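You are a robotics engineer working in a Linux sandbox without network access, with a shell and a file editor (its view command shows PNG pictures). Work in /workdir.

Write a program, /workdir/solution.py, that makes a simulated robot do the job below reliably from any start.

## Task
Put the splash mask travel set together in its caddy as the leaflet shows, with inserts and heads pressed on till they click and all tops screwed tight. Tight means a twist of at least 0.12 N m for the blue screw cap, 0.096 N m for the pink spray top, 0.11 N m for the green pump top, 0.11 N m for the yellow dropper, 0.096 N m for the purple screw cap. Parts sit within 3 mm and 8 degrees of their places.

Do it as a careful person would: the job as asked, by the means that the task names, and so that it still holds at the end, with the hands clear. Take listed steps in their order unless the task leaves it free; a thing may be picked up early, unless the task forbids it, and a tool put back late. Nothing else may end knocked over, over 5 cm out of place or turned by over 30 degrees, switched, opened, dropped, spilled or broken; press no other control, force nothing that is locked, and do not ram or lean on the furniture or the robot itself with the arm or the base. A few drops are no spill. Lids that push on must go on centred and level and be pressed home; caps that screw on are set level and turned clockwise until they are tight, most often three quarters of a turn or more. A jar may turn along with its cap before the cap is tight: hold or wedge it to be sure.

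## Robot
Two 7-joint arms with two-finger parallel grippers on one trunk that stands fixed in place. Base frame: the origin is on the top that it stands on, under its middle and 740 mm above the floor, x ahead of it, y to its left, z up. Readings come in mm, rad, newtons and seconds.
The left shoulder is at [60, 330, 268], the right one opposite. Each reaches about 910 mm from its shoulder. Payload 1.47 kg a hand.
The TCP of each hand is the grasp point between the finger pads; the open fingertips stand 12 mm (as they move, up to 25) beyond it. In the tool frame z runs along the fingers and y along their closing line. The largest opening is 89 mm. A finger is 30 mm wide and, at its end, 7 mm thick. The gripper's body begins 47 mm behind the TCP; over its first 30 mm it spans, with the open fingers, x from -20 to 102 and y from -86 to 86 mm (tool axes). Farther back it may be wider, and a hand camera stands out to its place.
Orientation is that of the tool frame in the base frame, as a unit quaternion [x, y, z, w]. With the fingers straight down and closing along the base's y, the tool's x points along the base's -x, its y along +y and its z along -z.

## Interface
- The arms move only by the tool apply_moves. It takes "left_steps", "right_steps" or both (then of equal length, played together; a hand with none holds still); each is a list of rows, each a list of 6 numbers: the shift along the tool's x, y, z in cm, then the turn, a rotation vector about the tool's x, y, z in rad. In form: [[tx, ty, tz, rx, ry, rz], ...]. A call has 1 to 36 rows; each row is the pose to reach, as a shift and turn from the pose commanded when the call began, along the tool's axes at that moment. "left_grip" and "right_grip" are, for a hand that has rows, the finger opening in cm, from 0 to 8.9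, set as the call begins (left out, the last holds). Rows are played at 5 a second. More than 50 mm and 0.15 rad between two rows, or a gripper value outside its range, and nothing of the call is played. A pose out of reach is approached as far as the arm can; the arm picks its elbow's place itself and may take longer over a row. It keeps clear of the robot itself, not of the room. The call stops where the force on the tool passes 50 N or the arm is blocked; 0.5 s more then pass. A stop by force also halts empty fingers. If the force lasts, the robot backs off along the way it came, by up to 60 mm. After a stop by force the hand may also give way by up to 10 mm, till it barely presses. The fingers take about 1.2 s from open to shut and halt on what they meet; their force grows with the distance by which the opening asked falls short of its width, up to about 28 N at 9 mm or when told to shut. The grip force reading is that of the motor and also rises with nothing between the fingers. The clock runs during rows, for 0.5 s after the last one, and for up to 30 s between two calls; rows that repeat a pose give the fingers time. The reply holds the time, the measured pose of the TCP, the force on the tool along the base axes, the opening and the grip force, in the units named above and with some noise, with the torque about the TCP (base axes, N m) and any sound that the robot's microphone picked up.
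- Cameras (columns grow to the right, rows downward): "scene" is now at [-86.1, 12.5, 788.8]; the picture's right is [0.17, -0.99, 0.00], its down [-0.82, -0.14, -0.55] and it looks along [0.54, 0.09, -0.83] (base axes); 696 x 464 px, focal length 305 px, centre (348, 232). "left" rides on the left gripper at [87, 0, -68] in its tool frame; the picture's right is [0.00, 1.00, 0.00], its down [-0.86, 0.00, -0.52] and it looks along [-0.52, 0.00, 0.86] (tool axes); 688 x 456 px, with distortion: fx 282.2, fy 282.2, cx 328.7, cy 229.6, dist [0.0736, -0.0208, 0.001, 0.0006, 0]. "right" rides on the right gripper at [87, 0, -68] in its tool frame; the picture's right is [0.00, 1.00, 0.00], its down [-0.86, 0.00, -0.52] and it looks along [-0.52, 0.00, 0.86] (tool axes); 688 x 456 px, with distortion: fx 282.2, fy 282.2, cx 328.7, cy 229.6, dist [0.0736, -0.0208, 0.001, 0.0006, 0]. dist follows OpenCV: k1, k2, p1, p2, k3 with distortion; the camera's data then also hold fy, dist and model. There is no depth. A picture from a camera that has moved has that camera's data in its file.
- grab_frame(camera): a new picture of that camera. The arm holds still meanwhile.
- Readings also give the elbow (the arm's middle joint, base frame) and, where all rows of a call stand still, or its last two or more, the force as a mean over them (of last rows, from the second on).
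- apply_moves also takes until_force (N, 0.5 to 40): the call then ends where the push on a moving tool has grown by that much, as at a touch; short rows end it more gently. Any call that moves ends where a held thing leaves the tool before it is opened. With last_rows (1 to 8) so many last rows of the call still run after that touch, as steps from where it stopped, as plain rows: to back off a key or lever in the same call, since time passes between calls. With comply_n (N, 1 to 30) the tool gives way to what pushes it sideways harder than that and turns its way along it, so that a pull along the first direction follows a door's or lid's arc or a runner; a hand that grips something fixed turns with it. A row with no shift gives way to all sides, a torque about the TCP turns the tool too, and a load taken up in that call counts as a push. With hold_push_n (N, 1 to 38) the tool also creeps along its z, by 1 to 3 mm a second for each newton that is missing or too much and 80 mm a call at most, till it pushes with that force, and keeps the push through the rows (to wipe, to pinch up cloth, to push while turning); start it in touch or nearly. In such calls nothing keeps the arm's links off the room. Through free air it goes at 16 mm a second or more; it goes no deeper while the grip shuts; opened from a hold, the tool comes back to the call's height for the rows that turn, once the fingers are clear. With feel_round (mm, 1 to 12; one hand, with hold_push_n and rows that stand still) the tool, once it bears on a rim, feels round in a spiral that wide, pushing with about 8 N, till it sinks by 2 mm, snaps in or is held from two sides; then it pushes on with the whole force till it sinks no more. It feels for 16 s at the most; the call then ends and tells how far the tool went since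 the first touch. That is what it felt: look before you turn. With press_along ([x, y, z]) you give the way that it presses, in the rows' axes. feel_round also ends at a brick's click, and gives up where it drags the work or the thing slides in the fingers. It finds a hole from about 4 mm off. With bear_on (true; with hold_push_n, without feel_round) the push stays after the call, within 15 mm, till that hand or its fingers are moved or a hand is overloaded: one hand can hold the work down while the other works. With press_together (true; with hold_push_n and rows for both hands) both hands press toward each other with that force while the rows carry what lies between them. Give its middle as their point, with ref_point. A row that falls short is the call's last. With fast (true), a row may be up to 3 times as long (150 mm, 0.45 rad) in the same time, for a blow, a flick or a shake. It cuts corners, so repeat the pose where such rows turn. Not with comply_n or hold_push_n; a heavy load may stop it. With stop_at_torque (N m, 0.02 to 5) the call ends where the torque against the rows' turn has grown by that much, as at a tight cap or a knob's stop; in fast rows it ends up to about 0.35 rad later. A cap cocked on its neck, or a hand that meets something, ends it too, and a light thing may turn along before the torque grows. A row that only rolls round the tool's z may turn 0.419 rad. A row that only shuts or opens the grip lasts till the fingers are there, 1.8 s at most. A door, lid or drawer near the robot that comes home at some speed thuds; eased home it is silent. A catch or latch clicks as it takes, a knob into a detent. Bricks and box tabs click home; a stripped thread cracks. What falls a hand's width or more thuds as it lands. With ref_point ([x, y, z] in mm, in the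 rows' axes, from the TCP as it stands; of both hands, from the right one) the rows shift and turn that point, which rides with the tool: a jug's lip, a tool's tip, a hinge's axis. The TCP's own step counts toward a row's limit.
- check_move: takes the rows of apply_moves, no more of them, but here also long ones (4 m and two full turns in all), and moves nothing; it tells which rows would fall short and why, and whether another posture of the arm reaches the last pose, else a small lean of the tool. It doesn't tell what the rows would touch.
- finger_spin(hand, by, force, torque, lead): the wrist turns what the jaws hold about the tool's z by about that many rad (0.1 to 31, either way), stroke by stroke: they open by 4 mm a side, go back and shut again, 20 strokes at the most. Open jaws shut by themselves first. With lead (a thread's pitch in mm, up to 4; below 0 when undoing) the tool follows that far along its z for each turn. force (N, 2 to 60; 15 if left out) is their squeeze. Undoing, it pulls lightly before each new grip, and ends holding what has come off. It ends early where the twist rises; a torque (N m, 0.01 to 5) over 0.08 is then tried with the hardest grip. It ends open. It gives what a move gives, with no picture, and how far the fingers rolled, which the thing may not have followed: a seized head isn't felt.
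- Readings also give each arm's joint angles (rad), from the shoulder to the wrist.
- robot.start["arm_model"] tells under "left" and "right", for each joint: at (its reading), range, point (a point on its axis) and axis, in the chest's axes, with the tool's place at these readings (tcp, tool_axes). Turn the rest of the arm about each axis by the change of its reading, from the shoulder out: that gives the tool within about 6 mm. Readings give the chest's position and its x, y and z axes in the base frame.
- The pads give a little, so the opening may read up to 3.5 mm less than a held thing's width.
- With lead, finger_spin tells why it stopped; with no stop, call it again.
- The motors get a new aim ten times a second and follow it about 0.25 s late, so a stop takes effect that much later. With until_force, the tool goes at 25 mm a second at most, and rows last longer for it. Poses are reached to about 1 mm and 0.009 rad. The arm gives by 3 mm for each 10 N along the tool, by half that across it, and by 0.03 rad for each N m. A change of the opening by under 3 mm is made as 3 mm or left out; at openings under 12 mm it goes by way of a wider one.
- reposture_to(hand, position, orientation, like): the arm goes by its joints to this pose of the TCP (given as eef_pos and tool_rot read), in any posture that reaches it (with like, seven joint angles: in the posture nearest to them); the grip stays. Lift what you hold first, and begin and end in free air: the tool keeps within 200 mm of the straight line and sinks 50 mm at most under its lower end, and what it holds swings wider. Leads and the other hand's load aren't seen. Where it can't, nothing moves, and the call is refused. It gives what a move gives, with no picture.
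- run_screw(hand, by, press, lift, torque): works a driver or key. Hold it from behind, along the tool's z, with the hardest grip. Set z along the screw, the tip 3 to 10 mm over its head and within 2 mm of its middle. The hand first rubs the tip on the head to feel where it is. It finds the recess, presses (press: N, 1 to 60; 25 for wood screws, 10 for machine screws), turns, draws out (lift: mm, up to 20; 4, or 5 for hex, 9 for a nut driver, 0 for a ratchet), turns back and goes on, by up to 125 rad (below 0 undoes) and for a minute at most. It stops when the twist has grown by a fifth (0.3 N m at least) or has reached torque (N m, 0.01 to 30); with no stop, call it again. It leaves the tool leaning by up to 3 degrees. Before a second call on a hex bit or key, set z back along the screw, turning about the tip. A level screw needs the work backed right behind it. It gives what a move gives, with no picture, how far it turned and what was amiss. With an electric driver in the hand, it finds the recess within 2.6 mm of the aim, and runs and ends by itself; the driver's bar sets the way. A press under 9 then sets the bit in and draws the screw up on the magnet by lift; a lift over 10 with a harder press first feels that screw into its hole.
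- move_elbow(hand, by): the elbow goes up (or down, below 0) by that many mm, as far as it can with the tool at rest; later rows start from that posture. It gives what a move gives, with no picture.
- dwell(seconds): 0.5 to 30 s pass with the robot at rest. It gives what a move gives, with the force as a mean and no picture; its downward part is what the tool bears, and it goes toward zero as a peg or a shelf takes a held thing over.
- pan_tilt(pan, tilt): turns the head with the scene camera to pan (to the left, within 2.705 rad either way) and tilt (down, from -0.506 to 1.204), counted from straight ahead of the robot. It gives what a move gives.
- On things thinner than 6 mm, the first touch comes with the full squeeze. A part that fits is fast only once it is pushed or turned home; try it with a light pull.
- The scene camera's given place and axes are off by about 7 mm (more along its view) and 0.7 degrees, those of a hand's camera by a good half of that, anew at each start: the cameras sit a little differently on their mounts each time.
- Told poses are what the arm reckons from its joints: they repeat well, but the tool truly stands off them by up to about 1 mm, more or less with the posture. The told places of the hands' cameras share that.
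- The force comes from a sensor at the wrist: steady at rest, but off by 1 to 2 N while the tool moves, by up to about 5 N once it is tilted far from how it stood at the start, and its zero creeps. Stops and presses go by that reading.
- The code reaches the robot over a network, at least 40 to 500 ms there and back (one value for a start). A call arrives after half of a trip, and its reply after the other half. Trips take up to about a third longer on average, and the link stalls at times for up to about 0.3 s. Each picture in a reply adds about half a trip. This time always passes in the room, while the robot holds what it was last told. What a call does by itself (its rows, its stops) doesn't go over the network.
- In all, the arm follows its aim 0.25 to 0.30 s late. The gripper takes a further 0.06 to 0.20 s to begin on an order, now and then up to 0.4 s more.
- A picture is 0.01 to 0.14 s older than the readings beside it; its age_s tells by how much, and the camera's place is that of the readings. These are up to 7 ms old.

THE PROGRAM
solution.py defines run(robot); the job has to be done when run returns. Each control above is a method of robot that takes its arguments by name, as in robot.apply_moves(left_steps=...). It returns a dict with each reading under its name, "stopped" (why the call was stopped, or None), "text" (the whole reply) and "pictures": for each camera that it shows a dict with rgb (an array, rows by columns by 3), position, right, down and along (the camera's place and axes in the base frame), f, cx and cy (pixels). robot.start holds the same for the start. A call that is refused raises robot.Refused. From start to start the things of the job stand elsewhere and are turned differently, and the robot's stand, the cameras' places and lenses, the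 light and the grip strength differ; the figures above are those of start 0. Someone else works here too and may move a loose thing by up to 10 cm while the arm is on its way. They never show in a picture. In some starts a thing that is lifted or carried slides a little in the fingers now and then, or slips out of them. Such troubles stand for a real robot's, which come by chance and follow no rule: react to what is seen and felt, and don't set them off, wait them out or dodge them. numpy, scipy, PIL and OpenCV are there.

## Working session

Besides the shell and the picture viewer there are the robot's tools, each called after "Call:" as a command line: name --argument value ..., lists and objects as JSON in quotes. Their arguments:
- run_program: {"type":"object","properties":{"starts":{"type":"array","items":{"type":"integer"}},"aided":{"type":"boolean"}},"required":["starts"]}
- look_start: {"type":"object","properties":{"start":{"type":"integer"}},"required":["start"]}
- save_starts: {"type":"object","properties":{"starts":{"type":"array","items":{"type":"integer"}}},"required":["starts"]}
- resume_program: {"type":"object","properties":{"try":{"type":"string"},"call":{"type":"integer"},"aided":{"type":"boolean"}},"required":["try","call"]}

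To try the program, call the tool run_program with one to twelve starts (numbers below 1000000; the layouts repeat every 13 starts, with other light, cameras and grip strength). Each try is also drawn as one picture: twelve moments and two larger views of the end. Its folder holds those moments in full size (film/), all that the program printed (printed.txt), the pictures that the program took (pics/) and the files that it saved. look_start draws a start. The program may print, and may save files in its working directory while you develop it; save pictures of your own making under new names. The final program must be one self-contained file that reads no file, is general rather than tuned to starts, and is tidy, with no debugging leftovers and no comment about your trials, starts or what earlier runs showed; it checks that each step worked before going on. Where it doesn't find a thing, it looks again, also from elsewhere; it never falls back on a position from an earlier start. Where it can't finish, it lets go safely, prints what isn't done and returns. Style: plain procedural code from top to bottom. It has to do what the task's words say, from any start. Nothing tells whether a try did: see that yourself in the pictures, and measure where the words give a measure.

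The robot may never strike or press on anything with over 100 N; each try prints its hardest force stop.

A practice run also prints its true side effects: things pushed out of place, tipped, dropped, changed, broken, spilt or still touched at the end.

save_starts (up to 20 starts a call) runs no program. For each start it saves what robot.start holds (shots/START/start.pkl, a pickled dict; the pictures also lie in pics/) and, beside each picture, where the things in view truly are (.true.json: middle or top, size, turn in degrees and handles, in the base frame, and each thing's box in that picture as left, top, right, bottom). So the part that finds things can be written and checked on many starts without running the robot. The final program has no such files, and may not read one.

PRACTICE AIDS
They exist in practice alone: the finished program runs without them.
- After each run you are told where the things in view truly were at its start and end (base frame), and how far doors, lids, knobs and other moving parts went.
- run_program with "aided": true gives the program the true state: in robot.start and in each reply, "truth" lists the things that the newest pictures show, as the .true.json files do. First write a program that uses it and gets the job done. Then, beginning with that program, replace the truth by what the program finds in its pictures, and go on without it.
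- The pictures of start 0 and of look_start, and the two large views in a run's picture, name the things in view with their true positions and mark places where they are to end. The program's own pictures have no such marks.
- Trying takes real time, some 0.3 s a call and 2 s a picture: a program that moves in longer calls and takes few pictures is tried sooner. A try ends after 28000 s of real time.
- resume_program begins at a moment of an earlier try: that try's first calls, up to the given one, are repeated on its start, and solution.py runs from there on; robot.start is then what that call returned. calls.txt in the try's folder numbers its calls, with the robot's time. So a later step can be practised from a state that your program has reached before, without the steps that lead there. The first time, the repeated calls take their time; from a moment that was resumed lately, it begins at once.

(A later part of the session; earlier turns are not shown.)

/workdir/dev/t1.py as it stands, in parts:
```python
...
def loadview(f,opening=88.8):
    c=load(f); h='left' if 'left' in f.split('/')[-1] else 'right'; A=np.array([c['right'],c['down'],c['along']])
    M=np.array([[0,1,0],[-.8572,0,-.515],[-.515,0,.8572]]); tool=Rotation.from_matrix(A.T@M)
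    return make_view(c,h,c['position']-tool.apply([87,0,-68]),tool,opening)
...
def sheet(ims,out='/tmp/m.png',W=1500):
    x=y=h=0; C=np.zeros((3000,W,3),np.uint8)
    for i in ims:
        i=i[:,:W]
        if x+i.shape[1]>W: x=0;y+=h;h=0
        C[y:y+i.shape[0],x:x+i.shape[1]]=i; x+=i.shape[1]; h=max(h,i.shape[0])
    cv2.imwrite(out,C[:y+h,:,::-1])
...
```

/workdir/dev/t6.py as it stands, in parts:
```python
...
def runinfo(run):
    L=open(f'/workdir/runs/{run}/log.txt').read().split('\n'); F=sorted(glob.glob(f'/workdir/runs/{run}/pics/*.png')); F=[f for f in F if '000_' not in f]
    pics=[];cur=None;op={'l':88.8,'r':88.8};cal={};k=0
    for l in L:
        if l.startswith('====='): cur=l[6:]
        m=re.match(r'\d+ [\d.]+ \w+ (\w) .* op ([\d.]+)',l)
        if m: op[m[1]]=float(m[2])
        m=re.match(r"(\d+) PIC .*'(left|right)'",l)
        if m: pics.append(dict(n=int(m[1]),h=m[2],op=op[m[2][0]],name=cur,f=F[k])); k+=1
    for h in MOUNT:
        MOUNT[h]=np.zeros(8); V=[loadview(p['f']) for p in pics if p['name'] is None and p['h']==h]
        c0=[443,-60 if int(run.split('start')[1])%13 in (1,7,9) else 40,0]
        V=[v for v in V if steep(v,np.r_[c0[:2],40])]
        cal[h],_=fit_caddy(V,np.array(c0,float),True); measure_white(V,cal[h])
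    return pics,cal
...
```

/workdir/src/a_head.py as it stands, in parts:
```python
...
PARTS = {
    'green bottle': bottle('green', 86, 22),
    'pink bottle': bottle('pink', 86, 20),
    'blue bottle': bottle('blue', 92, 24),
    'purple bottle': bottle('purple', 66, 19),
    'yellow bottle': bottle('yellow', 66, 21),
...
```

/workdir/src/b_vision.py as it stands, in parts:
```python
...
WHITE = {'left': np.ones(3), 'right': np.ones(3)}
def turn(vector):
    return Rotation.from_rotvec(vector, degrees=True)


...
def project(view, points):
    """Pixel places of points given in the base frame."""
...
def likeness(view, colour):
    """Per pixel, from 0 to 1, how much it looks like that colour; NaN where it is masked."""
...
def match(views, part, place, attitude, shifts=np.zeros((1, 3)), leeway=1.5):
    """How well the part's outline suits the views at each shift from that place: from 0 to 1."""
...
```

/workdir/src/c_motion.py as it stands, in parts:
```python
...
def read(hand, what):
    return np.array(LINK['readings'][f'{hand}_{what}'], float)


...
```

```bash
cd /workdir; cat > dev/rec.py <<'E'
import sys,re,glob
only=len(sys.argv)>2
def nums(s): return [float(x) for x in re.findall(r'-?\d+\.?\d*',s.replace('float64',''))]
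for d in sorted(glob.glob(f'/workdir/runs/{sys.argv[1]}_start*')):
    L=open(d+'/log.txt').read().split('\n'); out=[]; n=0
    for l in L:
        m=re.match(r'(\d+) ',l)
        if m: n=m[1]
        if l.startswith('====='): out=[]
        elif 'EV DROP' in l: out.append('DROP@'+n)
        elif '> fit_any_way' in l:
            v=nums(l.split('cpu')[0]); t=v[8:]
            out.append('fit%s(%.2f %s t%d'%(n,v[0],'%d,%d,%d'%tuple(v[1:4]),v[4])+(' e%.0f T%d)'%(sum((a-b)**2 for a,b in zip(v[1:4],t))**.5,t[4]) if t else ')'))
        elif '> look_again (False' in l: out.append('NOTFOUND')
        elif '> pick' in l: out.append('pick'+('+' if 'True' in l else '-'))
        elif '> hand_over' in l: out.append('ho'+('+' if 'True' in l else '-'))
        elif '> fit_part' in l: out.append('FIT'+('+' if 'True' in l else '-'))
        elif 'leant' in l: out.append('LEANT@'+n)
        elif 'REFUSED' in l: out.append('REFUSED@'+n)
        elif 'Traceback' in l: out.append('CRASH')
        elif 'EV RESULT' in l and out!=['pick+','FIT+']:
            if out[:3:2]==['pick+','FIT-'] : out=[out[1]]+out[3:]
            print(d[-2:],re.sub(r'\.0\b','',l[10:]),'|',' '.join(out))
E
python3 dev/rec.py 019
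```

```text
36 purple ball insert True ([475, 28, 85], 0) | DROP@150 fit190(0.78 363,169,18 t89 e1 T90) pick- fit240(0.79 362,169,17 t87 e1 T90) pick- fit290(0.80 363,169,17 t86 e1 T90) pick+ REFUSED@302 ho+ FIT+
36 green pump top True ([412, 89, 82], 0) | DROP@388 fit428(0.76 386,140,50 t62 e1 T63) pick+ REFUSED@441 REFUSED@453 ho- fit499(0.67 491,295,22 t86 e1 T89) pick+ REFUSED@511 ho+ FIT+
36 pink spray top True ([412, 27, 84], 0) | DROP@561 fit601(0.63 499,172,29 t111 e1 T110) pick- fit648(0.62 499,172,28 t109 e1 T110) pick- fit695(0.58 499,173,29 t110 e1 T110) pick- fit742(0.61 499,172,28 t110 e1 T110) pick- fit789(0.58 499,172,29 t110 e1 T110) pick+ ho+ FIT+
36 blue screw cap False ([458, 222, 24], 90) | DROP@912 fit952(0.71 457,221,24 t89 e1 T90) pick- fit999(0.71 457,221,24 t89 e1 T90) pick- fit1046(0.71 457,221,24 t89 e1 T90) pick- fit1093(0.69 457,221,24 t90 e1 T90) pick- fit1140(0.71 457,221,24 t90 e1 T90) pick-
37 blue bottle True ([411, -35, 62], 0) | DROP@92 fit132(0.23 459,-19,56 t89 e15 T90) fit140(0.30 442,-21,55 t164 e28 T90) fit148(0.34 459,-19,57 t90 e15 T90) pick+ REFUSED@161 ho- fit220(0.43 503,-261,24 t90 e0 T90) pick+ REFUSED@232 ho+ FIT- fit353(0.36 480,301,52 t1 e1 T0) pick+ FIT+
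37 purple bottle False ([484, -97, 25], 90) | DROP@387 fit427(0.61 484,-96,25 t91 e0 T90) pick- fit477(0.60 484,-96,24 t91 e0 T90) pick- fit527(0.59 484,-96,24 t92 e0 T90) pick- fit577(0.60 484,-96,25 t92 e0 T90) pick- fit627(0.63 484,-96,25 t91 e0 T90) pick-
37 yellow wiper False ([396, 183, 17], 68) | DROP@672 fit712(0.47 395,182,14 t22 e2 T68) pick- fit759(0.48 396,183,17 t59 e1 T68) pick- fit806(0.48 396,182,14 t22 e2 T68) pick- fit853(0.47 396,182,14 t17 e2 T68) pick- fit900(0.50 396,183,16 t54 e1 T68) pick-
37 green pump top True ([412, 89, 82], 0) | DROP@949 fit989(0.76 360,284,77 t87 e1 T90) pick+ ho+ FIT+
37 blue screw cap True ([412, -35, 108], 0) | DROP@1113 fit1153(0.75 470,117,53 t2 e1 T0) pick+ FIT+
37 funnel False ([443, 182, 20], 70) | DROP@1261 fit1301(0.32 471,19,24 t21 e165 T70) fit1311(0.17 420,216,67 t65 e63 T70) fit1319(0.34 396,125,29 t18 e74 T70) pick- fit1366(0.34 473,20,27 t22 e165 T70) pick- fit1413(0.27 480,16,26 t40 e170 T70) fit1423(0.16 403,212,64 t27 e67 T70) fit1431(0.32 399,127,32 t14 e70 T70) fit1441(0.23 395,-54,18 t155 e242 T70) NOTFOUND fit1481(0.27 479,20,50 t159 e168 T70) fit1491(0.16 411,211,70 t43 e66 T70) fit1499(0.30 395,128,28 t11 e72 T70) fit1507(0.18 447,196,27 t66 e17 T70) NOTFOUND
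38 green bottle True ([412, 89, 59], 0) | DROP@53 fit93(0.56 471,-119,51 t0 e1 T0) pick+ FIT+
38 purple ball insert True ([474, 28, 85], 0) | DROP@206 fit246(0.87 490,319,18 t115 e1 T113) pick+ REFUSED@258 ho+ FIT+
38 yellow dropper True ([474, -35, 78], 0) | DROP@432 fit472(0.84 503,298,22 t89 e1 T90) pick+ REFUSED@484 REFUSED@485 LEANT@486 LEANT@492 ho+ FIT- fit617(0.66 344,-261,22 t90 e0 T90) pick+ ho+ FIT+
38 funnel False ([423, 201, 89], 0) | DROP@775 fit815(0.28 414,192,92 t39 e13 T0) fit825(0.14 435,-569,113 t42 e771 T0) fit835(0.14 303,140,117 t67 e137 T0) fit843(0.23 496,91,77 t45 e132 T0) NOTFOUND fit883(0.28 422,202,95 t5 e6 T0) fit891(0.13 315,141,127 t4 e129 T0) fit901(0.11 437,-567,114 t47 e769 T0) fit911(0.21 501,93,76 t41 e134 T0) NOTFOUND
39 yellow bottle True ([474, -35, 49], 0) | pick- fit165(0.71 324,-105,41 t0 e1 T0) pick+ FIT+
39 yellow wiper False ([496, 1, 50], 90) | DROP@220 fit260(0.89 496,2,50 t87 e1 T90) pick- fit310(0.83 496,0,50 t88 e0 T90) pick- fit357(0.87 495,0,50 t87 e1 T90) pick- fit407(0.84 496,0,50 t87 e1 T90) pick- fit454(0.86 495,0,50 t88 e1 T90) pick-
39 pink spray top True ([412, 27, 84], 0) | DROP@532 fit572(0.78 295,26,21 t90 e0 T90) pick+ REFUSED@585 ho- fit644(0.69 354,-260,22 t90 e0 T90) pick+ ho+ FIT+
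39 purple screw cap True ([474, 27, 85], 0) | DROP@704 fit744(0.76 486,108,56 t0 e1 T0) pick+ FIT+
40 green bottle True ([412, -12, 59], 0) | DROP@52 fit92(0.65 419,-45,83 t0 e1 T0) pick+ FIT+
40 pink bottle False ([426, -234, 25], 90) | DROP@128 fit168(0.36 396,-225,41 t62 e35 T90) pick- fit215(0.41 399,-226,45 t54 e34 T90) pick- fit262(0.38 398,-225,43 t58 e34 T90) pick- fit309(0.42 397,-226,44 t57 e35 T90) pick- fit356(0.41 397,-225,41 t61 e34 T90) pick-
40 yellow wiper False ([420, 81, 16], 180) | DROP@466 fit506(0.69 420,80,15 t174 e1 T180) pick- fit553(0.59 420,81,10 t10 e6 T180) pick- fit600(0.69 419,80,16 t176 e1 T180) pick- fit647(0.69 420,80,16 t173 e1 T180) pick- fit694(0.66 420,80,16 t172 e1 T180) pick-
40 green pump top False ([302, 170, 43], 145) | DROP@743 fit783(0.62 301,169,44 t148 e2 T145) pick- fit830(0.63 301,169,44 t147 e1 T145) pick- fit877(0.63 301,169,43 t148 e1 T145) pick- fit924(0.63 301,169,44 t147 e1 T145) pick- fit971(0.62 301,169,44 t147 e1 T145) pick-
40 purple screw cap True ([474, -73, 85], 0) | DROP@993 fit1033(0.83 484,-13,56 t0 e1 T0) pick+ FIT+
40 blue screw cap True ([412, -135, 108], 0) | pick- fit1140(0.78 554,65,21 t2 e1 T0) pick+ FIT+
40 funnel True ([474, -11, 45], 0) | DROP@1204 fit1244(0.27 424,-217,25 t24 e465 T0) fit1254(0.34 358,237,99 t1 e10 T0) pick+ FIT+
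41 pink bottle True ([412, 27, 59], 0) | DROP@72 fit112(0.41 457,-29,57 t89 e14 T90) pick+ ho+ FIT- fit245(0.51 478,298,51 t180 e1 T180) pick+ ho+ FIT+
41 yellow bottle False ([496, -104, 25], 90) | DROP@333 fit373(0.64 495,-103,25 t90 e1 T90) pick- fit423(0.65 495,-103,25 t90 e1 T90) pick- fit473(0.65 495,-103,25 t90 e1 T90) pick- fit523(0.65 495,-104,25 t90 e1 T90) pick- fit573(0.65 495,-103,25 t90 e1 T90) pick-
41 purple ball insert False ([505, 297, 17], 133) | DROP@599 fit639(0.89 504,296,17 t134 e1 T133) pick- fit686(0.89 504,295,17 t134 e1 T133) pick- fit733(0.88 505,295,17 t137 e1 T133) pick- fit779(0.90 504,295,17 t137 e1 T133) pick- fit825(0.91 504,296,17 t134 e1 T133) pick-
41 purple screw cap True ([474, 27, 85], 0) | pick- fit959(0.71 507,267,24 t1 e2 T0) pick- fit1008(0.74 507,264,24 t0 e2 T0) pick+ DROP@1023 FIT- fit1063(0.82 480,175,25 t179 e1 T180) pick+ ho+ FIT+
41 white pump head False ([515, 390, 17], 0) | pick- fit1187(0.57 494,-104,37 t74 e495 T0) pick- fit1234(0.49 498,-110,43 t37 e502 T0) pick- fit1281(0.48 498,-109,43 t38 e501 T0) pick- fit1328(0.52 498,-109,42 t41 e501 T0) LEANT@1331 pick- fit1375(0.50 498,-110,43 t41 e501 T0) pick-
41 funnel False ([392, 220, 71], 56) | DROP@1437 fit1477(0.25 474,-36,19 t11 e272 T56) fit1485(0.22 501,-79,19 t18 e320 T56) fit1493(0.17 501,-109,25 t36 e347 T56) fit1503(0.35 398,121,24 t29 e107 T56) pick- fit1550(0.27 470,-34,23 t11 e271 T56) fit1558(0.18 504,-94,24 t21 e337 T56) fit1568(0.34 398,126,32 t16 e102 T56) pick- fit1615(0.27 458,-40,26 t52 e273 T56) fit1623(0.18 497,-89,23 t6 e331 T56) fit1633(0.36 397,125,31 t16 e102 T56) pick- fit1680(0.28 468,-32,23 t20 e268 T56) fit1688(0.18 500,-83,24 t6 e326 T56) fit1698(0.31 398,126,32 t17 e101 T56) fit1708(0.18 504,-98,43 t120 e339 T56) NOTFOUND fit1748(0.34 467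,-32,24 t19 e268 T56) pick-
```

```bash
cd /workdir && cat > dev/f.sh <<'E'
#!/bin/bash
# f.sh run a b
awk -v a=$2 -v b=$3 '/^[0-9]+ /{n=$1+0} n>=a&&n<=b' /workdir/runs/$1/log.txt | grep -v "^[0-9]* PIC\|  J \|off aim" | sed -E "s/array//g; s/np.float64//g; s/ +/ /g; s/ ex [^ ]+//; s/ Tz [^ ]+//; s/cpu[0-9.]+//; s/\{'until_force': 8\}/uf/; s/(\.[0-9][0-9])[0-9]+/\1/g; s/\[\"the commanded pose now lies on the row's line, as far along as the tool got\"\]/STOP/" | cut -c1-${4:-170}; echo
E
chmod +x dev/f.sh; n=$(grep -B3 -A3 "===== white pump" runs/019_start41/log.txt | grep -oE "^[0-9]+" | tail -1); dev/f.sh 019_start41 $((n-1)) $((n+8)); dev/f.sh 019_start41 912 922;  dev/f.sh 019_start41 959 969
```

```text
1139 2058.8 appl l [411.3, -35.8, 171.4] yaw-311.8 F [-0.3, 0.0, 0.1] op 40.0 j1 0.68 
 > fit_part ('blue screw cap', np.True_) 
EV RESULT blue screw cap True ([412.0, -35.0, 108.0], 0)
===== white pump head
 > choose_grip ((([0., 0., 8.]), ([180., 180., 0.]), 31.5), 'lean 0', 'room 18.7') 
1140 2062.0 repo l [514.6, 476.3, 171.3] yaw-269.9 F [-0.3, -0.3, 0.1] op 40.0 j1 0.74 
1141 2064.3 appl l [514.6, 476.3, 171.2] yaw-269.9 F [-0.2, -0.4, 0.2] op 66.7 j1 0.74 {'left_grip': 6.75} 
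 > match 0.68 [514.5 389.5 8. ] [ -0. -0. -90.]
 > locate (np.True_, ([514.7 , 388.89, 17. ]), ([ -0. , -0. , -90.38]), 'true', ([515.0, 390.0, 17.0], 90.0, 0)) 
 > choose_grip ((([0., 0., 8.]), ([180., 180., 0.]), 31.5), 'lean 0', 'room 18.8') 
1143 2066.4 repo l [514.8, 389.2, 170.7] yaw-270.3 F [0.4, 0.1, 0.2] op 66.7 j1 0.74 
1144 2067.9 appl l [515.0, 388.8, 171.0] yaw-270.4 F [-0.2, -0.2, 0.1] op 44.7 j1 0.74 {'left_grip': 4.55} 
1145 2073.4 appl l [514.1, 388.6, 58.3] yaw-270.4 F [-0.4, -0.3, 0.4] op 44.7 j1 0.60 uf 
 > advance -0.4 
 > match 0.0 [516.2 387.39 8. ] [ -0. -0. -90.38]
 > locate (np.False_, ([514.7 , 388.89, 17. ]), ([ -0. , -0. , -90.38]), 'true', ([515.0, 390.0, 17.0], 90.0, 0)) 
 > close_on None 
1147 2075.7 appl l [514.0, 389.3, 171.4] yaw-270.4 F [-0.4, -0.4, 0.3] op 44.7 j1 0.74 
 > pick ('white pump head', False) 
1148 2077.0 appl l [514.2, 388.7, 240.0] yaw-270.4 F [0.0, -0.3, 0.3] op 44.7 j1 0.73 

 > match 0.54 [507. 269.5 8. ] [0. 0. 0.]
 > locate (np.True_, ([507.14, 268.99, 24.5 ]), ([0., 0., 0.]), 'true', ([508.0, 270.0, 25.0], 89.0, 0)) 
 > choose_grip ((([ 0., 0., 14.]), ([180., 180., 0.]), 26.7), 'lean 0', 'room 14.6') 
913 1641.0 repo l [507.6, 268.9, 171.1] yaw-179.8 F [-0.4, 0.0, -0.4] op 62.9 j1 0.78 
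914 1642.5 appl l [507.3, 268.9, 171.2] yaw-180.0 F [-0.3, -0.2, -0.2] op 40.9 j1 0.78 {'left_grip': 4.07} 
915 1647.3 appl l [507.5, 269.3, 73.8] yaw-180.0 F [-0.1, 0.2, -0.4] op 40.9 j1 0.72 uf 
 > advance -0.1 
 > match 0.8 [507.14 268.99 8. ] [0. 0. 0.]
 > locate (np.True_, ([507.24, 268.87, 24.5 ]), ([0., 0., 0.]), 'true', ([508.0, 270.0, 25.0], 89.0, 0)) 
917 1649.1 appl l [507.2, 269.5, 69.1] yaw-180.0 F [-0.2, 0.1, -0.1] op 40.9 j1 0.71 
918 1651.0 appl l [508.8, 268.4, 50.0] yaw-180.0 F [-0.5, -0.3, 4.2] op 41.5 j1 0.69 uf 
 > advance 3.1 
 > close_on None 
919 1652.7 appl l [506.3, 269.1, 171.4] yaw-180.1 F [-0.4, -0.1, 0.0] op 40.9 j1 0.74 
 > pick ('purple screw cap', False) 
920 1654.0 appl l [506.9, 268.9, 239.9] yaw-180.1 F [-0.6, 0.0, -0.4] op 40.9 j1 0.73 
921 1656.5 repo l [400.9, 399.7, 280.2] yaw-180.0 F [-0.3, 0.1, -0.3] op 40.9 j1 0.74 
922 1659.2 appl l [399.9, 400.2, 280.0] yaw-180.0 F [-0.2, 0.0, -0.1] op 88.7 j1 0.74 {'left_grip': 8.9} 

 > fit_any_way ((0.71), ([507.33, 267.75, 24.43]), 'tilt 1', 'axis', ([0.01, 0.01, 1. ]), 'true', ([508.0, 269.0, 25.0], 89.0, 0)) 
 > look_again (True, (([507.09, 267.56, 8. ]), 0)) 
 > choose_grip ((([ 0., 0., 14.]), ([ 90., 180., 0.]), 26.7), 'lean 0', 'room 10.2') 
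960 1723.2 repo l [425.9, 237.2, 171.3] yaw-160.2 F [-0.5, 0.2, -0.1] op 88.7 j1 0.79 
 > match 0.62 [507.09 267.56 8. ] [0. 0. 0.]
 > locate (np.True_, ([507.11, 267.71, 24.5 ]), ([0., 0., 0.]), 'true', ([508.0, 269.0, 25.0], 89.0, 0)) 
 > choose_grip ((([ 0., 0., 14.]), ([180., 180., 0.]), 26.7), 'lean 0', 'room 13.4') 
962 1726.4 repo l [506.8, 267.9, 170.8] yaw-179.8 F [-0.2, -0.1, 0.0] op 88.7 j1 0.79 
963 1728.3 appl l [506.7, 267.8, 170.8] yaw-179.8 F [-0.4, -0.1, -0.2] op 40.3 j1 0.79 {'left_grip': 4.07} 
964 1733.2 appl l [506.9, 268.1, 73.9] yaw-179.8 F [-0.2, 0.0, 0.0] op 40.3 j1 0.73 uf 
 > advance -0.0 
 > match 0.77 [507.11 267.71 8. ] [0. 0. 0.]
 > locate (np.True_, ([507.29, 267.44, 24.5 ]), ([0., 0., 0.]), 'true', ([508.0, 269.0, 25.0], 89.0, 0)) 
966 1734.9 appl l [507.0, 268.1, 68.9] yaw-179.7 F [-0.2, 0.1, 0.0] op 40.3 j1 0.72 
967 1736.8 appl l [508.5, 266.6, 50.0] yaw-179.7 F [-0.8, -0.1, 5.1] op 41.2 j1 0.70 uf 
EV MOVED 967 1736.8 purple ball insert [506.0, 294.0, 17.0] -> [507. 291. 18.] yaw -10.0 tilt 124 L [508.5, 266.6, 50.0] R [400.5, -399.2, 280.1]
 > advance 3.1 
 > close_on None 
968 1738.5 appl l [506.9, 267.7, 171.3] yaw-179.8 F [-0.2, 0.2, 0.0] op 40.3 j1 0.75 
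EV MOVED 968 1738.5 purple ball insert [507.0, 291.0, 18.0] -> [508. 292. 17.] yaw -4.0 tilt 133 L [506.9, 267.7, 171.3] R [400.6, -399.2, 280.1]
 > pick ('purple screw cap', False) 
969 1740.0 appl l [506.7, 267.3, 240.4] yaw-179.7 F [-0.1, -0.1, -0.2] op 40.3 j1 0.74 
```

```bash
cd /workdir && for a in "36 190" "36 601" "36 952" "37 427" "39 260" "40 506" "40 783" "41 373" "41 639"; do set -- $a; echo "## $a"; dev/f.sh 019_start$1 $(($2+1)) $(($2+12)) 150 | awk '/> pick/{exit} /choose_grip/{c++} c>=1' | grep -v "repo\|MOVED"; done
```

```text
## 36 190
 > choose_grip ((([ 6. , -0. , -16.5]), ([ -0., 90., -180.]), (12.4)), 'lean 7', 'room 0.0') 
194 298.0 appl l [359.2, 142.2, 166.7] yaw-138.3 F [-0.3, 0.2, 0.4] op 26.6 j1 0.96 {'left_grip': (2.63)} 
195 303.1 appl l [351.7, 152.7, 59.8] yaw-138.3 F [-0.3, 0.3, 0.4] op 26.6 j1 0.94 uf 
 > advance 0.1 
 > match 0.45 [360.83 167.46 18.14] [-27.28 87.42 38.08]
 > locate (np.True_, ([362.84, 169.17, 15.53]), ([-27.26, 87.84, 37.91]), 'true', ([363.0, 169.0, 17.0], -48.0, 90)) 
197 304.3 appl l [352.2, 152.0, 55.0] yaw-138.5 F [-2.2, 1.4, 6.7] op 26.6 j1 0.93 
198 305.4 appl l [352.1, 152.0, 54.8] yaw-138.6 F [-1.1, 0.7, 2.0] op 26.6 j1 0.93 uf STOP
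199 306.6 appl l [351.9, 152.4, 55.2] yaw-138.6 F [-0.6, 0.4, 1.2] op 26.6 j1 0.93 uf STOP
 > advance 21.1 
 > close_on None 
200 307.9 appl l [359.5, 142.3, 166.4] yaw-138.7 F [-0.7, 0.7, 0.5] op 26.6 j1 0.91 
## 36 601
 > choose_grip ((([ -6., 0., -18.]), ([180., 90., 0.]), (3.2)), 'lean 21', 'room 0.0') 
605 944.9 appl l [463.1, 158.9, 166.7] yaw-173.2 F [0.0, 0.0, 0.4] op 17.8 j1 0.74 {'left_grip': (1.72)} 
606 949.6 appl l [496.1, 170.2, 77.8] yaw-173.2 F [-0.4, 0.0, 0.1] op 17.8 j1 0.68 uf 
 > advance 0.2 
 > match 0.24 [495.01 172.47 27.58] [ 10.12 -110.18 2.01]
 > locate (np.False_, ([499.19, 172.96, 29.17]), ([ 10.12, -110.18, 2.01]), 'true', ([500.0, 173.0, 29.0], 156.0, 110)) 
 > close_on None 
608 951.1 appl l [462.5, 159.6, 167.0] yaw-173.2 F [0.0, -0.3, -0.1] op 17.8 j1 0.72 
## 36 952
 > choose_grip ((([-6. , -0. , -6.5]), ([180., 90., 0.]), (32.0)), 'lean 6', 'room 0.0') 
956 1518.0 appl l [467.2, 245.4, 171.1] yaw-78.9 F [-1.2, 0.1, 0.4] op 46.2 j1 0.74 {'left_grip': (4.6)} 
957 1522.6 appl l [459.6, 244.1, 85.0] yaw-78.7 F [-1.2, -0.1, 1.8] op 46.2 j1 0.84 uf STOP
958 1523.8 appl l [459.8, 244.1, 85.0] yaw-78.9 F [-1.0, 0.2, 1.2] op 46.2 j1 0.84 uf STOP
 > advance 12.4 
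 > close_on None 
959 1525.0 appl l [467.4, 246.2, 170.8] yaw-78.9 F [-1.2, 0.0, 0.4] op 46.2 j1 0.83 
## 37 427
 > choose_grip ((([-6., 0., 11.]), ([180., 90., 180.]), (34.0)), 'lean 1', 'room 0.0') 
431 790.0 appl r [466.1, -94.5, 166.7] yaw-189.8 F [-0.3, 0.1, 0.3] op 47.6 j1 0.92 {'right_grip': (4.8)} 
432 794.7 appl r [464.0, -94.1, 75.4] yaw-189.8 F [-0.2, -0.1, 0.2] op 47.6 j1 0.88 uf 
 > advance 0.3 
 > match 0.72 [451.75 -91.52 25.83] [123.89 -10.45 120.92]
 > locate (np.True_, ([484.13, -96.84, 25.03]), ([122.33, -10.33, 122.58]), 'true', ([484.0, -97.0, 25.0], 81.0, 90)) 
434 796.5 appl r [462.2, -93.8, 69.7] yaw-189.6 F [-0.4, -0.1, 0.2] op 47.6 j1 0.89 
435 798.3 appl r [462.1, -92.8, 62.4] yaw-189.5 F [-0.7, -0.9, 2.7] op 47.6 j1 0.93 uf STOP
436 799.8 appl r [463.1, -90.1, 61.8] yaw-189.1 F [-0.1, -0.9, 2.2] op 48.0 j1 0.88 uf STOP
 > advance 18.3 
 > close_on None 
437 802.2 appl r [461.9, -91.4, 166.8] yaw-189.1 F [-0.1, -0.3, 0.2] op 47.6 j1 0.89 
## 39 260
 > choose_grip ((([ 6. , -0. , -16.5]), ([ -0., 90., -180.]), (14.4)), 'lean 3', 'room 0.0') 
264 410.0 appl r [480.3, 17.1, 166.7] yaw-213.9 F [-0.1, -0.8, -0.2] op 28.4 j1 1.11 {'right_grip': (2.84)} 
265 413.6 appl r [482.7, 13.8, 93.8] yaw-213.9 F [1.1, 0.9, 1.7] op 28.9 j1 1.07 uf 
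 > advance 1.2 
 > match 0.78 [496.56 2.06 50.39] [ 24.46 84.99 -28.43]
 > locate (np.True_, ([496.36, 2.48, 49.09]), ([ 23.44, 91.4 , -30.18]), 'true', ([497.0, 2.0, 50.0], -123.0, 90)) 
267 414.8 appl r [488.0, 14.7, 93.1] yaw-214.0 F [0.7, 0.9, 9.0] op 28.9 j1 0.99 
268 416.2 appl r [490.3, 17.5, 93.2] yaw-214.2 F [0.2, -1.4, 5.1] op 18.9 j1 0.98 uf STOP
269 417.4 appl r [490.5, 16.8, 92.6] yaw-214.3 F [0.0, -0.8, 4.3] op 22.7 j1 0.98 uf STOP
 > advance 24.3 
 > close_on None 
270 418.5 appl r [494.8, 18.6, 165.0] yaw-213.8 F [-0.3, -0.8, -0.7] op 28.1 j1 0.98 
## 40 506
 > choose_grip ((([-0. , 0. , -1.5]), ([-165., 0., 0.]), (14.4)), 'lean 6', 'room 0.0') 
510 742.8 appl l [428.2, 66.3, 166.5] yaw-182.1 F [0.3, 0.5, -0.1] op 28.1 j1 1.07 {'left_grip': (2.83)} 
511 747.0 appl l [423.4, 74.0, 87.1] yaw-182.1 F [-0.1, 0.9, 1.0] op 28.1 j1 1.03 uf STOP
512 748.1 appl l [423.5, 73.5, 87.0] yaw-182.1 F [-0.2, 1.1, 1.6] op 28.1 j1 1.03 uf STOP
 > advance 30.4 
 > close_on None 
513 749.3 appl l [427.8, 66.3, 167.3] yaw-182.1 F [0.3, 0.6, -0.3] op 28.1 j1 1.03 
## 40 783
 > choose_grip ((([-0., 0., -3.]), ([-180., 0., 0.]), (4.0)), 'lean 32', 'room 0.0') 
787 1136.8 appl l [377.2, 153.4, 167.0] yaw-184.0 F [0.2, 0.9, -0.8] op 17.9 j1 0.87 {'left_grip': (1.8)} 
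788 1140.4 appl l [340.3, 161.5, 107.0] yaw-184.0 F [0.3, 1.0, -0.7] op 17.9 j1 0.88 uf 
 > advance 0.1 
 > match 0.0 [294.84 167.35 38.94] [ -6.78 -147.85 -7.05]
 > locate (np.False_, ([301.24, 169.62, 44.43]), ([ -6.78, -147.85, -7.05]), 'true', ([302.0, 170.0, 43.0], 69.0, 145)) 
 > close_on None 
790 1141.5 appl l [376.7, 154.1, 167.5] yaw-184.0 F [0.4, 0.9, -0.6] op 17.9 j1 0.85 
## 41 373
 > choose_grip ((([-6., 0., 11.]), ([180., 90., 0.]), (34.0)), 'lean 1', 'room 0.0') 
377 666.3 appl r [501.0, -83.0, 167.4] yaw-101.6 F [0.0, 0.1, 0.0] op 47.6 j1 0.90 {'right_grip': (4.8)} 
378 671.0 appl r [500.1, -82.3, 75.3] yaw-101.6 F [-0.1, 0.3, 0.1] op 47.6 j1 0.85 uf 
 > advance 0.1 
 > match 0.42 [502.01 -71.61 25.71] [ 61.02 -74.07 60.3 ]
 > locate (np.True_, ([ 495.91, -103.82, 25.73]), ([ 61.11, -75.1 , 60.63]), 'true', ([496.0, -104.0, 25.0], -11.0, 90)) 
380 672.8 appl r [500.0, -83.5, 70.4] yaw-101.6 F [-0.1, 0.0, 0.2] op 47.6 j1 0.85 
381 674.5 appl r [500.4, -83.3, 63.1] yaw-101.4 F [-0.5, -0.4, 1.2] op 48.1 j1 0.84 uf STOP
382 675.9 appl r [500.6, -83.3, 63.1] yaw-101.6 F [0.1, -0.3, 0.7] op 47.6 j1 0.84 uf STOP
 > advance 18.6 
 > close_on None 
383 677.4 appl r [499.1, -84.1, 166.4] yaw-101.6 F [-0.2, 0.2, -0.6] op 47.6 j1 0.86 
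## 41 639
 > choose_grip ((([ 11.52, -3.09, -15.01]), ([ -15., 68., -180.]), (12.4)), 'lean 22', 'room 0.0') 
643 1136.4 appl l [544.3, 296.3, 166.5] yaw-164.4 F [-0.1, 0.5, -0.4] op 26.1 j1 0.77 {'left_grip': (2.63)} 
644 1142.2 appl l [504.9, 292.9, 70.6] yaw-164.4 F [-0.5, 1.0, 1.6] op 26.1 j1 0.84 uf STOP
645 1143.8 appl l [504.9, 292.5, 70.4] yaw-164.6 F [-0.7, 0.9, 2.3] op 26.1 j1 0.84 uf STOP
 > advance 6.3 
 > close_on None 
646 1145.3 appl l [544.0, 295.7, 166.6] yaw-164.3 F [0.0, 0.3, -0.5] op 26.1 j1 0.75 
```

```bash
cd /workdir/dev && cat > t18.py <<'E'
from t6 import *
pics,cal=runinfo('019_start41'); part=PARTS['white pump head']; ims=[]
print(WHITE)
for p in pics:
    if p['n'] in (1142,1146):
        v=loadview(p['f'],p['op']); pl=np.array([514.7,388.9,8]); at=turn([0,0,-90]); print(match([v],part,pl,at), np.percentile(v['rgb'].max(2),[50,90,98]))
        ims.append(v['rgb'].astype(np.uint8)); ims.append(np.dstack([np.nan_to_num(likeness(v,'white'),nan=.3)*255]*3).astype(np.uint8))
        uv=project(v,pl+[0,0,18]).astype(int); print(v['rgb'][uv[1],uv[0]])
sheet(ims,W=1400)
E
python3 t18.py
```

```text
Traceback (most recent call last):
  File "/workdir/dev/t18.py", line 2, in <module>
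    pics,cal=runinfo('019_start41'); part=PARTS['white pump head']; ims=[]
             ~~~~~~~^^^^^^^^^^^^^^^
  File "/workdir/dev/t6.py", line 11, in runinfo
    if m: pics.append(dict(n=int(m[1]),h=m[2],op=op[m[2][0]],name=cur,f=F[k])); k+=1
                                                                        ~^^^
IndexError: list index out of range
```

View /tmp/m.png

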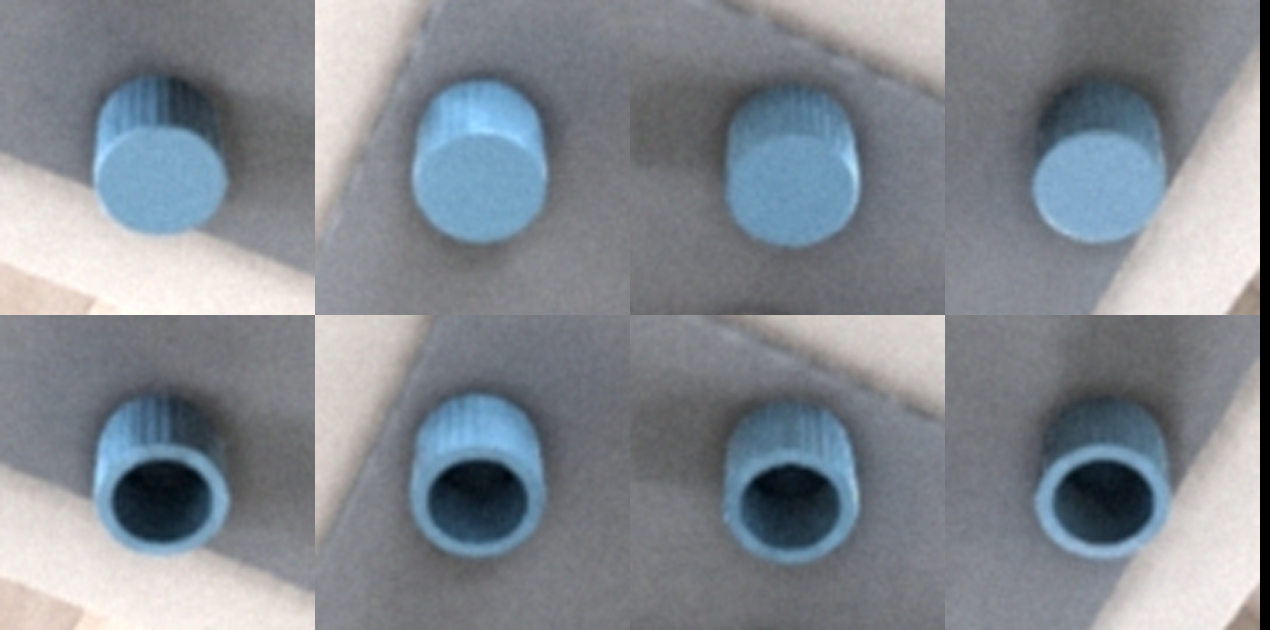

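```bash
cd /workdir/runs; for s in 36 37 38 39 40 41; do echo $s $(ls 019_start$s/pics/*.png | wc -l) $(grep -c " PIC " 019_start$s/log.txt) $(ls 019_start$s/pics/*.png | xargs -n1 basename | sort -n | tail -1); done; ls 019_start41; ls 019_start41/pics/*.png | xargs -n1 basename | sort -n | awk 'NR%12==0' | tr '\n' ' '; grep -n "grab" 019_start41/calls.txt | sed -n '1,2p;$p' | cut -c1-120; df -h /workdir | tail -1
```

```text
36 331 328 1297_left.png
37 430 427 1583_left.png
38 191 188 979_left.png
39 222 219 978_left.png
40 390 387 1342_left.png
41 540 537 1833_right.png
calls.txt
film
film.png
log.txt
pics
printed.txt
solution.py
030_left.png 101_left.png 134_right.png 260_right.png 292_left.png 385_left.png 415_right.png 452_left.png 490_left.png 519_right.png 557_left.png 594_left.png 623_right.png 671_right.png 699_left.png 736_right.png 773_left.png 808_left.png 837_left.png 872_left.png 921_left.png 1007_left.png 1043_left.png 1071_left.png 1113_left.png 1151_right.png 1239_left.png 1273_left.png 1301_right.png 1335_left.png 1369_left.png 1397_right.png 1430_left.png 1464_left.png 1532_left.png 1558_right.png 1594_left.png 1622_right.png 1651_left.png 1683_right.png 1710_left.png 1745_right.png 1772_left.png 1804_right.png 1833_right.png 6:6 13.5 s grab_frame
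8:8 15.6 s grab_frame
1754:1754 3316.8 s grab_frame
/dev/vda        252G  3.5G   78G   5% /
```

```bash
cd /workdir/dev && sed -i "s|F=sorted(glob.glob(f'/workdir/runs/{run}/pics/\*.png')); F=\[f for f in F if '000_' not in f\]|F=sorted(glob.glob(f'/workdir/runs/{run}/pics/*.png'),key=lambda f:int(f.split('/')[-1].split('_')[0]))[3:]|" t6.py && python3 t18.py
```

```text
{'left': array([1.03, 1.02, 0.95], dtype=float32), 'right': array([1.02, 1.02, 0.97], dtype=float32)}
[0.82] [253. 255. 255.]
[255. 254. 254.]
[0.] [149. 255. 255.]
[152. 158. 152.]
```

View /tmp/m.png

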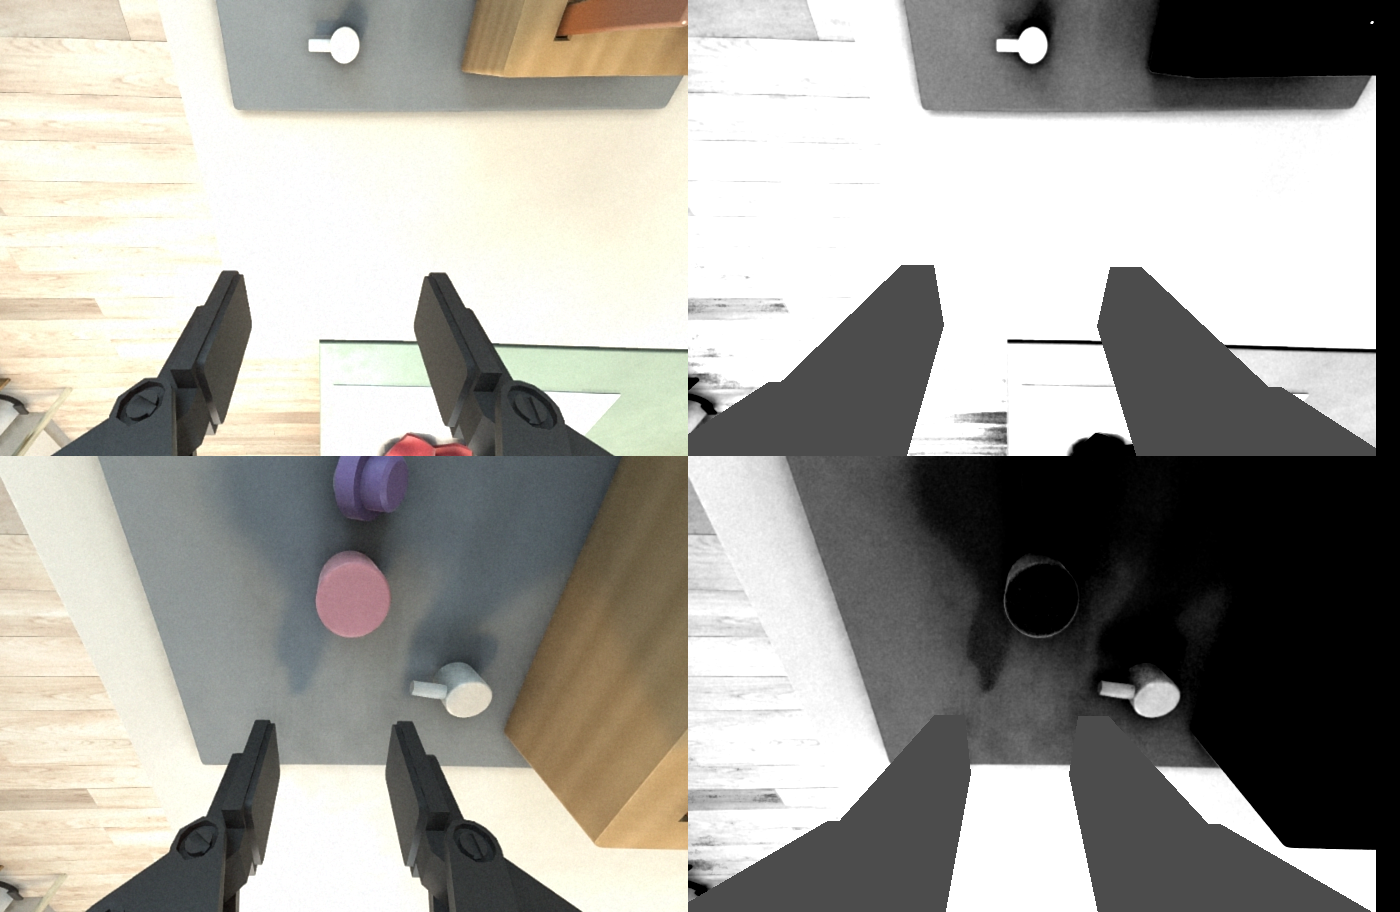

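```bash
cd /workdir && grep -h "REFUSED" runs/019_*/log.txt | sed -E "s/(\.[0-9][0-9])[0-9]+/\1/g; s/EV REFUSED reposture_to //; s/'orientation'.*'like'/like/" | cut -c1-330 | head -4; grep -h "REFUSED" runs/019_*/log.txt | sed -E 's/.*\]\} //' | cut -c1-150 | sort | uniq -c; dev/f.sh 019_start38 482 497 190;  dev/f.sh 019_start36 440 456 190; grep -h leant runs/019_start41/log.txt | cut -c1-200
```

```text
{'hand': 'left', 'position': [430.0, 20.0, 270.0], like: [1.09, 0.06, -0.91, 2.46, 1.74, 1.49, -2.50]} it found no way there; nothing moved
{'hand': 'right', 'position': [430.39, 18.91, 434.35], like: [1.12, 0.76, -0.92, 0.42, 0.30, 2.29, -1.05]} it found no way there; nothing moved
{'hand': 'left', 'position': [430.0, 0.0, 270.0], like: [1.12, 0.06, -0.41, 1.84, 0.02, 1.23, 0.70]} it found no way there; nothing moved
{'hand': 'left', 'position': [430.0, 20.0, 270.0], like: [1.09, 0.06, -0.91, 2.46, 1.74, 1.49, -2.50]} it found no way there; nothing moved
     10 it found no way there; nothing moved
482 934.6 appl l [528.3, 278.2, 217.0] yaw-62.5 F [-0.6, 0.0, 0.3] op 6.1 j1 0.77 
 > pick ('yellow dropper', True) 
483 936.0 appl l [528.3, 277.8, 270.7] yaw-62.5 F [-0.1, -0.2, 0.0] op 6.1 j1 0.76 
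484 938.4 appl l [430.4, 19.9, 269.2] yaw-62.5 F [-0.2, 0.2, -0.2] op 6.1 j1 1.00 
EV REFUSED reposture_to {'hand': 'left', 'position': [430.0, 20.0, 270.0], 'orientation': [0.5, -0.49, 0.5, 0.50], 'like': [1.09, 0.06, -0.91, 2.46, 1.74, 1.49, -2.50]} it found no way there
485 942.6 appl l [429.0, 19.7, 269.7] yaw-15.2 F [-0.2, -0.5, 0.5] op 6.1 j1 1.28 ['3: joint 7 at its end (1 is at the shoulder); short by 1.0 mm and 0.14 rad)']
EV SLID 485 942.6 yellow dropper (([26.98, 0.37, 20.27]), 90) -> [27.33 -0.25 20.13] tilt 50 at [397. 12. 278.] op 6.1
 > choose_take (([ 0., 0., 10.]), ([180., 180., 0.]), 28.8) 
EV REFUSED reposture_to {'hand': 'right', 'position': [314.47, 60.16, 400.14], 'orientation': [-0.16, 0.89, -0.18, 0.37], 'like': [1.39, -0.11, 0.00, 1.88, -0.86, 1.50, -1.99]} it found no w
486 947.6 appl r [354.3, -157.5, 338.9] yaw-255.6 F [0.2, -0.5, -0.2] op 88.5 j1 0.52 ['the right upper arm leant on something, up to 66 N', 'hardest press of base, trunk or arm so far: 65 N
488 951.0 appl r [301.4, 0.9, 367.9] yaw-255.5 F [-0.1, -0.6, -0.3] op 88.5 j1 0.53 ['ow 5 (row 5: the arm would meet the other arm; short by 9.0 mm and 0.0 rad)', 'hardest press of base, tr
 > match 0.83 [404.55 8.16 272.42] [ 61.57 -29.64 -145.78]
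 > locate (np.True_, ([397.44, 11.02, 278.15]), ([ 60.36, -37.21, -141.97]), 'true', ([397.0, 12.0, 278.0], -125.0, 50)) 
489 952.8 appl r [301.5, 0.8, 368.0] yaw-255.5 F [0.1, -0.5, -0.2] op 43.3 j1 0.53 {'right_grip': 4.27} ['hardest press of base, trunk or arm so far: 65 N']
490 956.8 appl r [353.2, -10.5, 318.5] yaw-255.6 F [0.2, -0.4, -0.3] op 43.3 j1 0.47 uf ['hardest press of base, trunk or arm so far: 65 N']
 > advance -3.1 
 > match 0.64 [404.13 8.62 272.62] [ 60.36 -37.21 -141.97]
 > locate (np.True_, ([397.7 , 12.82, 277.57]), ([ 61.48, -37.1 , -141.63]), 'true', ([397.0, 12.0, 278.0], -125.0, 50)) 
492 960.8 appl r [354.0, -9.6, 314.6] yaw-288.9 F [0.2, -0.7, -0.5] op 43.3 j1 0.09 ['the right upper arm leant on something, up to 39 N', 'hardest press of base, trunk or arm so far: 65 N',
493 963.6 appl r [378.0, 19.9, 293.5] yaw-288.9 F [0.0, -0.7, -0.2] op 43.3 j1 -0.22 uf ['hardest press of base, trunk or arm so far: 65 N']
 > advance 0.4 
494 965.4 appl r [379.2, 18.1, 295.1] yaw-289.0 F [2.2, -3.1, 3.0] op 30.4 j1 -0.22 {'right_grip': 0.0} ['hardest press of base, trunk or arm so far: 65 N']
 held yellow dropper [ 6.06 -1.1 25.2 ] tilt 50 yaw -125.0
 > close_on (([ 0. , -0. , 10.06]), ([180., 180., 0.]), 28.8) 
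495 967.3 appl l [428.5, 20.0, 267.7] yaw-15.1 F [-1.0, 0.8, -1.0] op 22.4 j1 1.28 {'left_grip': (2.17)} ['hardest press of base, trunk or arm so far: 65 N']
EV SLID 495 967.3 yellow dropper (([ 6.06, -1.1 , 25.2 ]), 50) -> [ 6.74 -0.23 27.65] tilt 43 at [396. 14. 272.] op 28.5
496 968.8 appl l [447.6, 40.5, 285.5] yaw-15.6 F [-0.2, -0.3, 0.6] op 22.0 j1 1.18 ['2: joint 7 at its end (1 is at the shoulder); short by 35.0 mm and 0.0 rad)', 'hardest press of base, tru
497 973.1 repo l [400.2, 400.0, 280.2] yaw-179.9 F [-0.5, -0.4, 0.4] op 22.0 j1 0.75 ['hardest press of base, trunk or arm so far: 65 N']

440 670.3 appl l [430.1, 19.3, 269.7] yaw-252.0 F [-0.2, 0.5, 0.0] op 4.4 j1 0.95 
441 673.6 repo l [430.4, 21.0, 270.0] yaw-180.0 F [0.1, 1.3, -1.1] op 4.4 j1 0.98 
EV SLID 441 673.6 green pump top (([14.5 , 0.35, 20.31]), 62) -> [14. -0.68 20. ] tilt 24 at [431. 1. 284.] op 4.4
 > choose_take (([0., 0., 3.]), ([180., 180., 0.]), 30) 
EV REFUSED reposture_to {'hand': 'right', 'position': [430.39, 18.91, 434.35], 'orientation': [0.69, 0.69, -0.13, 0.13], 'like': [1.12, 0.76, -0.92, 0.42, 0.30, 2.29, -1.05]} it found no way
442 677.6 appl r [430.0, 15.2, 432.7] yaw-91.0 F [-1.0, -0.2, 0.2] op 88.8 j1 1.03 ['m can: row 13 (row 13: the arm is stretched; short by 5.0 mm and 0.01 rad)']
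444 678.7 appl r [429.2, 17.7, 429.8] yaw-91.0 F [-1.4, 0.3, 0.0] op 88.8 j1 1.04 [' arm can: row 1 (row 1: the arm is stretched; short by 17.0 mm and 0.0 rad)']
 > match 0.76 [430.33 3.64 289.78] [-17.22 17.28 88.57]
 > locate (np.True_, ([430.66, 0.96, 283.77]), ([-17.68, 16.98, 88.55]), 'true', ([430.0, 0.0, 285.0], 81.0, 24)) 
445 680.5 appl r [429.9, 17.1, 430.0] yaw-91.1 F [-1.0, 0.0, -0.1] op 44.0 j1 1.03 {'right_grip': 4.4} 
446 684.1 appl r [429.4, -8.8, 362.8] yaw-91.0 F [-0.8, -0.2, -0.4] op 44.0 j1 1.21 uf 
 > advance -4.7 
 > match 0.71 [430.61 3.4 289.79] [-17.68 16.98 88.55]
 > locate (np.True_, ([430.81, 2.61, 286.32]), ([-17.79, 16.91, 88.65]), 'true', ([430.0, 0.0, 285.0], 81.0, 24)) 
448 685.3 appl r [429.2, -9.4, 361.4] yaw-91.2 F [-0.9, 0.0, 0.0] op 44.0 j1 1.21 
449 687.5 appl r [429.4, -19.5, 339.1] yaw-91.2 F [-1.1, -1.3, 0.8] op 44.0 j1 1.22 uf STOP
450 688.6 appl r [429.6, -19.5, 336.5] yaw-91.1 F [-1.5, -0.3, 5.8] op 44.0 j1 1.22 uf 
 > advance 3.9 
 > close_on None 
451 689.9 appl r [429.6, -20.0, 336.0] yaw-90.8 F [-1.1, -0.7, 5.1] op 59.9 j1 1.21 {'right_grip': (6.0)} 
452 691.3 appl r [428.0, 16.6, 426.1] yaw-90.9 F [-0.9, -0.5, 0.0] op 59.9 j1 1.09 
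453 694.1 repo r [399.7, -400.1, 279.6] yaw-180.1 F [-1.2, -0.5, -0.1] op 59.9 j1 0.75 
EV REFUSED reposture_to {'hand': 'left', 'position': [430.0, 0.0, 270.0], 'orientation': [-1.0, 6.12e-17, 6.12e-17, 3.74e-33], 'like': [1.12, 0.06, -0.41, 1.84, 0.02, 1.23, 0.70]} it found n
454 698.4 appl l [429.3, 0.2, 269.2] yaw-180.2 F [-0.1, 0.0, 0.1] op 4.4 j1 0.48 
EV MOVED 454 698.4 green pump top [429.0, 1.0, 283.0] -> [444. 0. 249.] yaw 151.0 tilt 66 L [429.3, 0.2, 269.2] R [399.9, -400.2, 280.1]
 > hand_over ('left', np.False_) 
455 700.7 appl l [473.5, 298.6, 212.4] yaw-180.2 F [-0.6, -0.3, 0.3] op 4.4 j1 0.17 
EV MOVED 455 700.7 green pump top [444.0, 0.0, 249.0] -> [488. 299. 192.] yaw 150.0 tilt 67 L [473.5, 298.6, 212.4] R [400.0, -400.1, 280.0]
456 701.5 appl l [473.4, 298.3, 212.3] yaw-180.2 F [-0.4, 0.0, 0.2] op 4.4 j1 0.17 

1331 2439.1 repo r [606.1, -106.8, 205.7] yaw-161.3 F [-0.8, -0.7, 4.0] Tz -0.06 op 88.7 j1 0.71 ex 300  ['the right upper arm leant on something, up to 56 N', 'hardest press of base, trunk or arm so 
```

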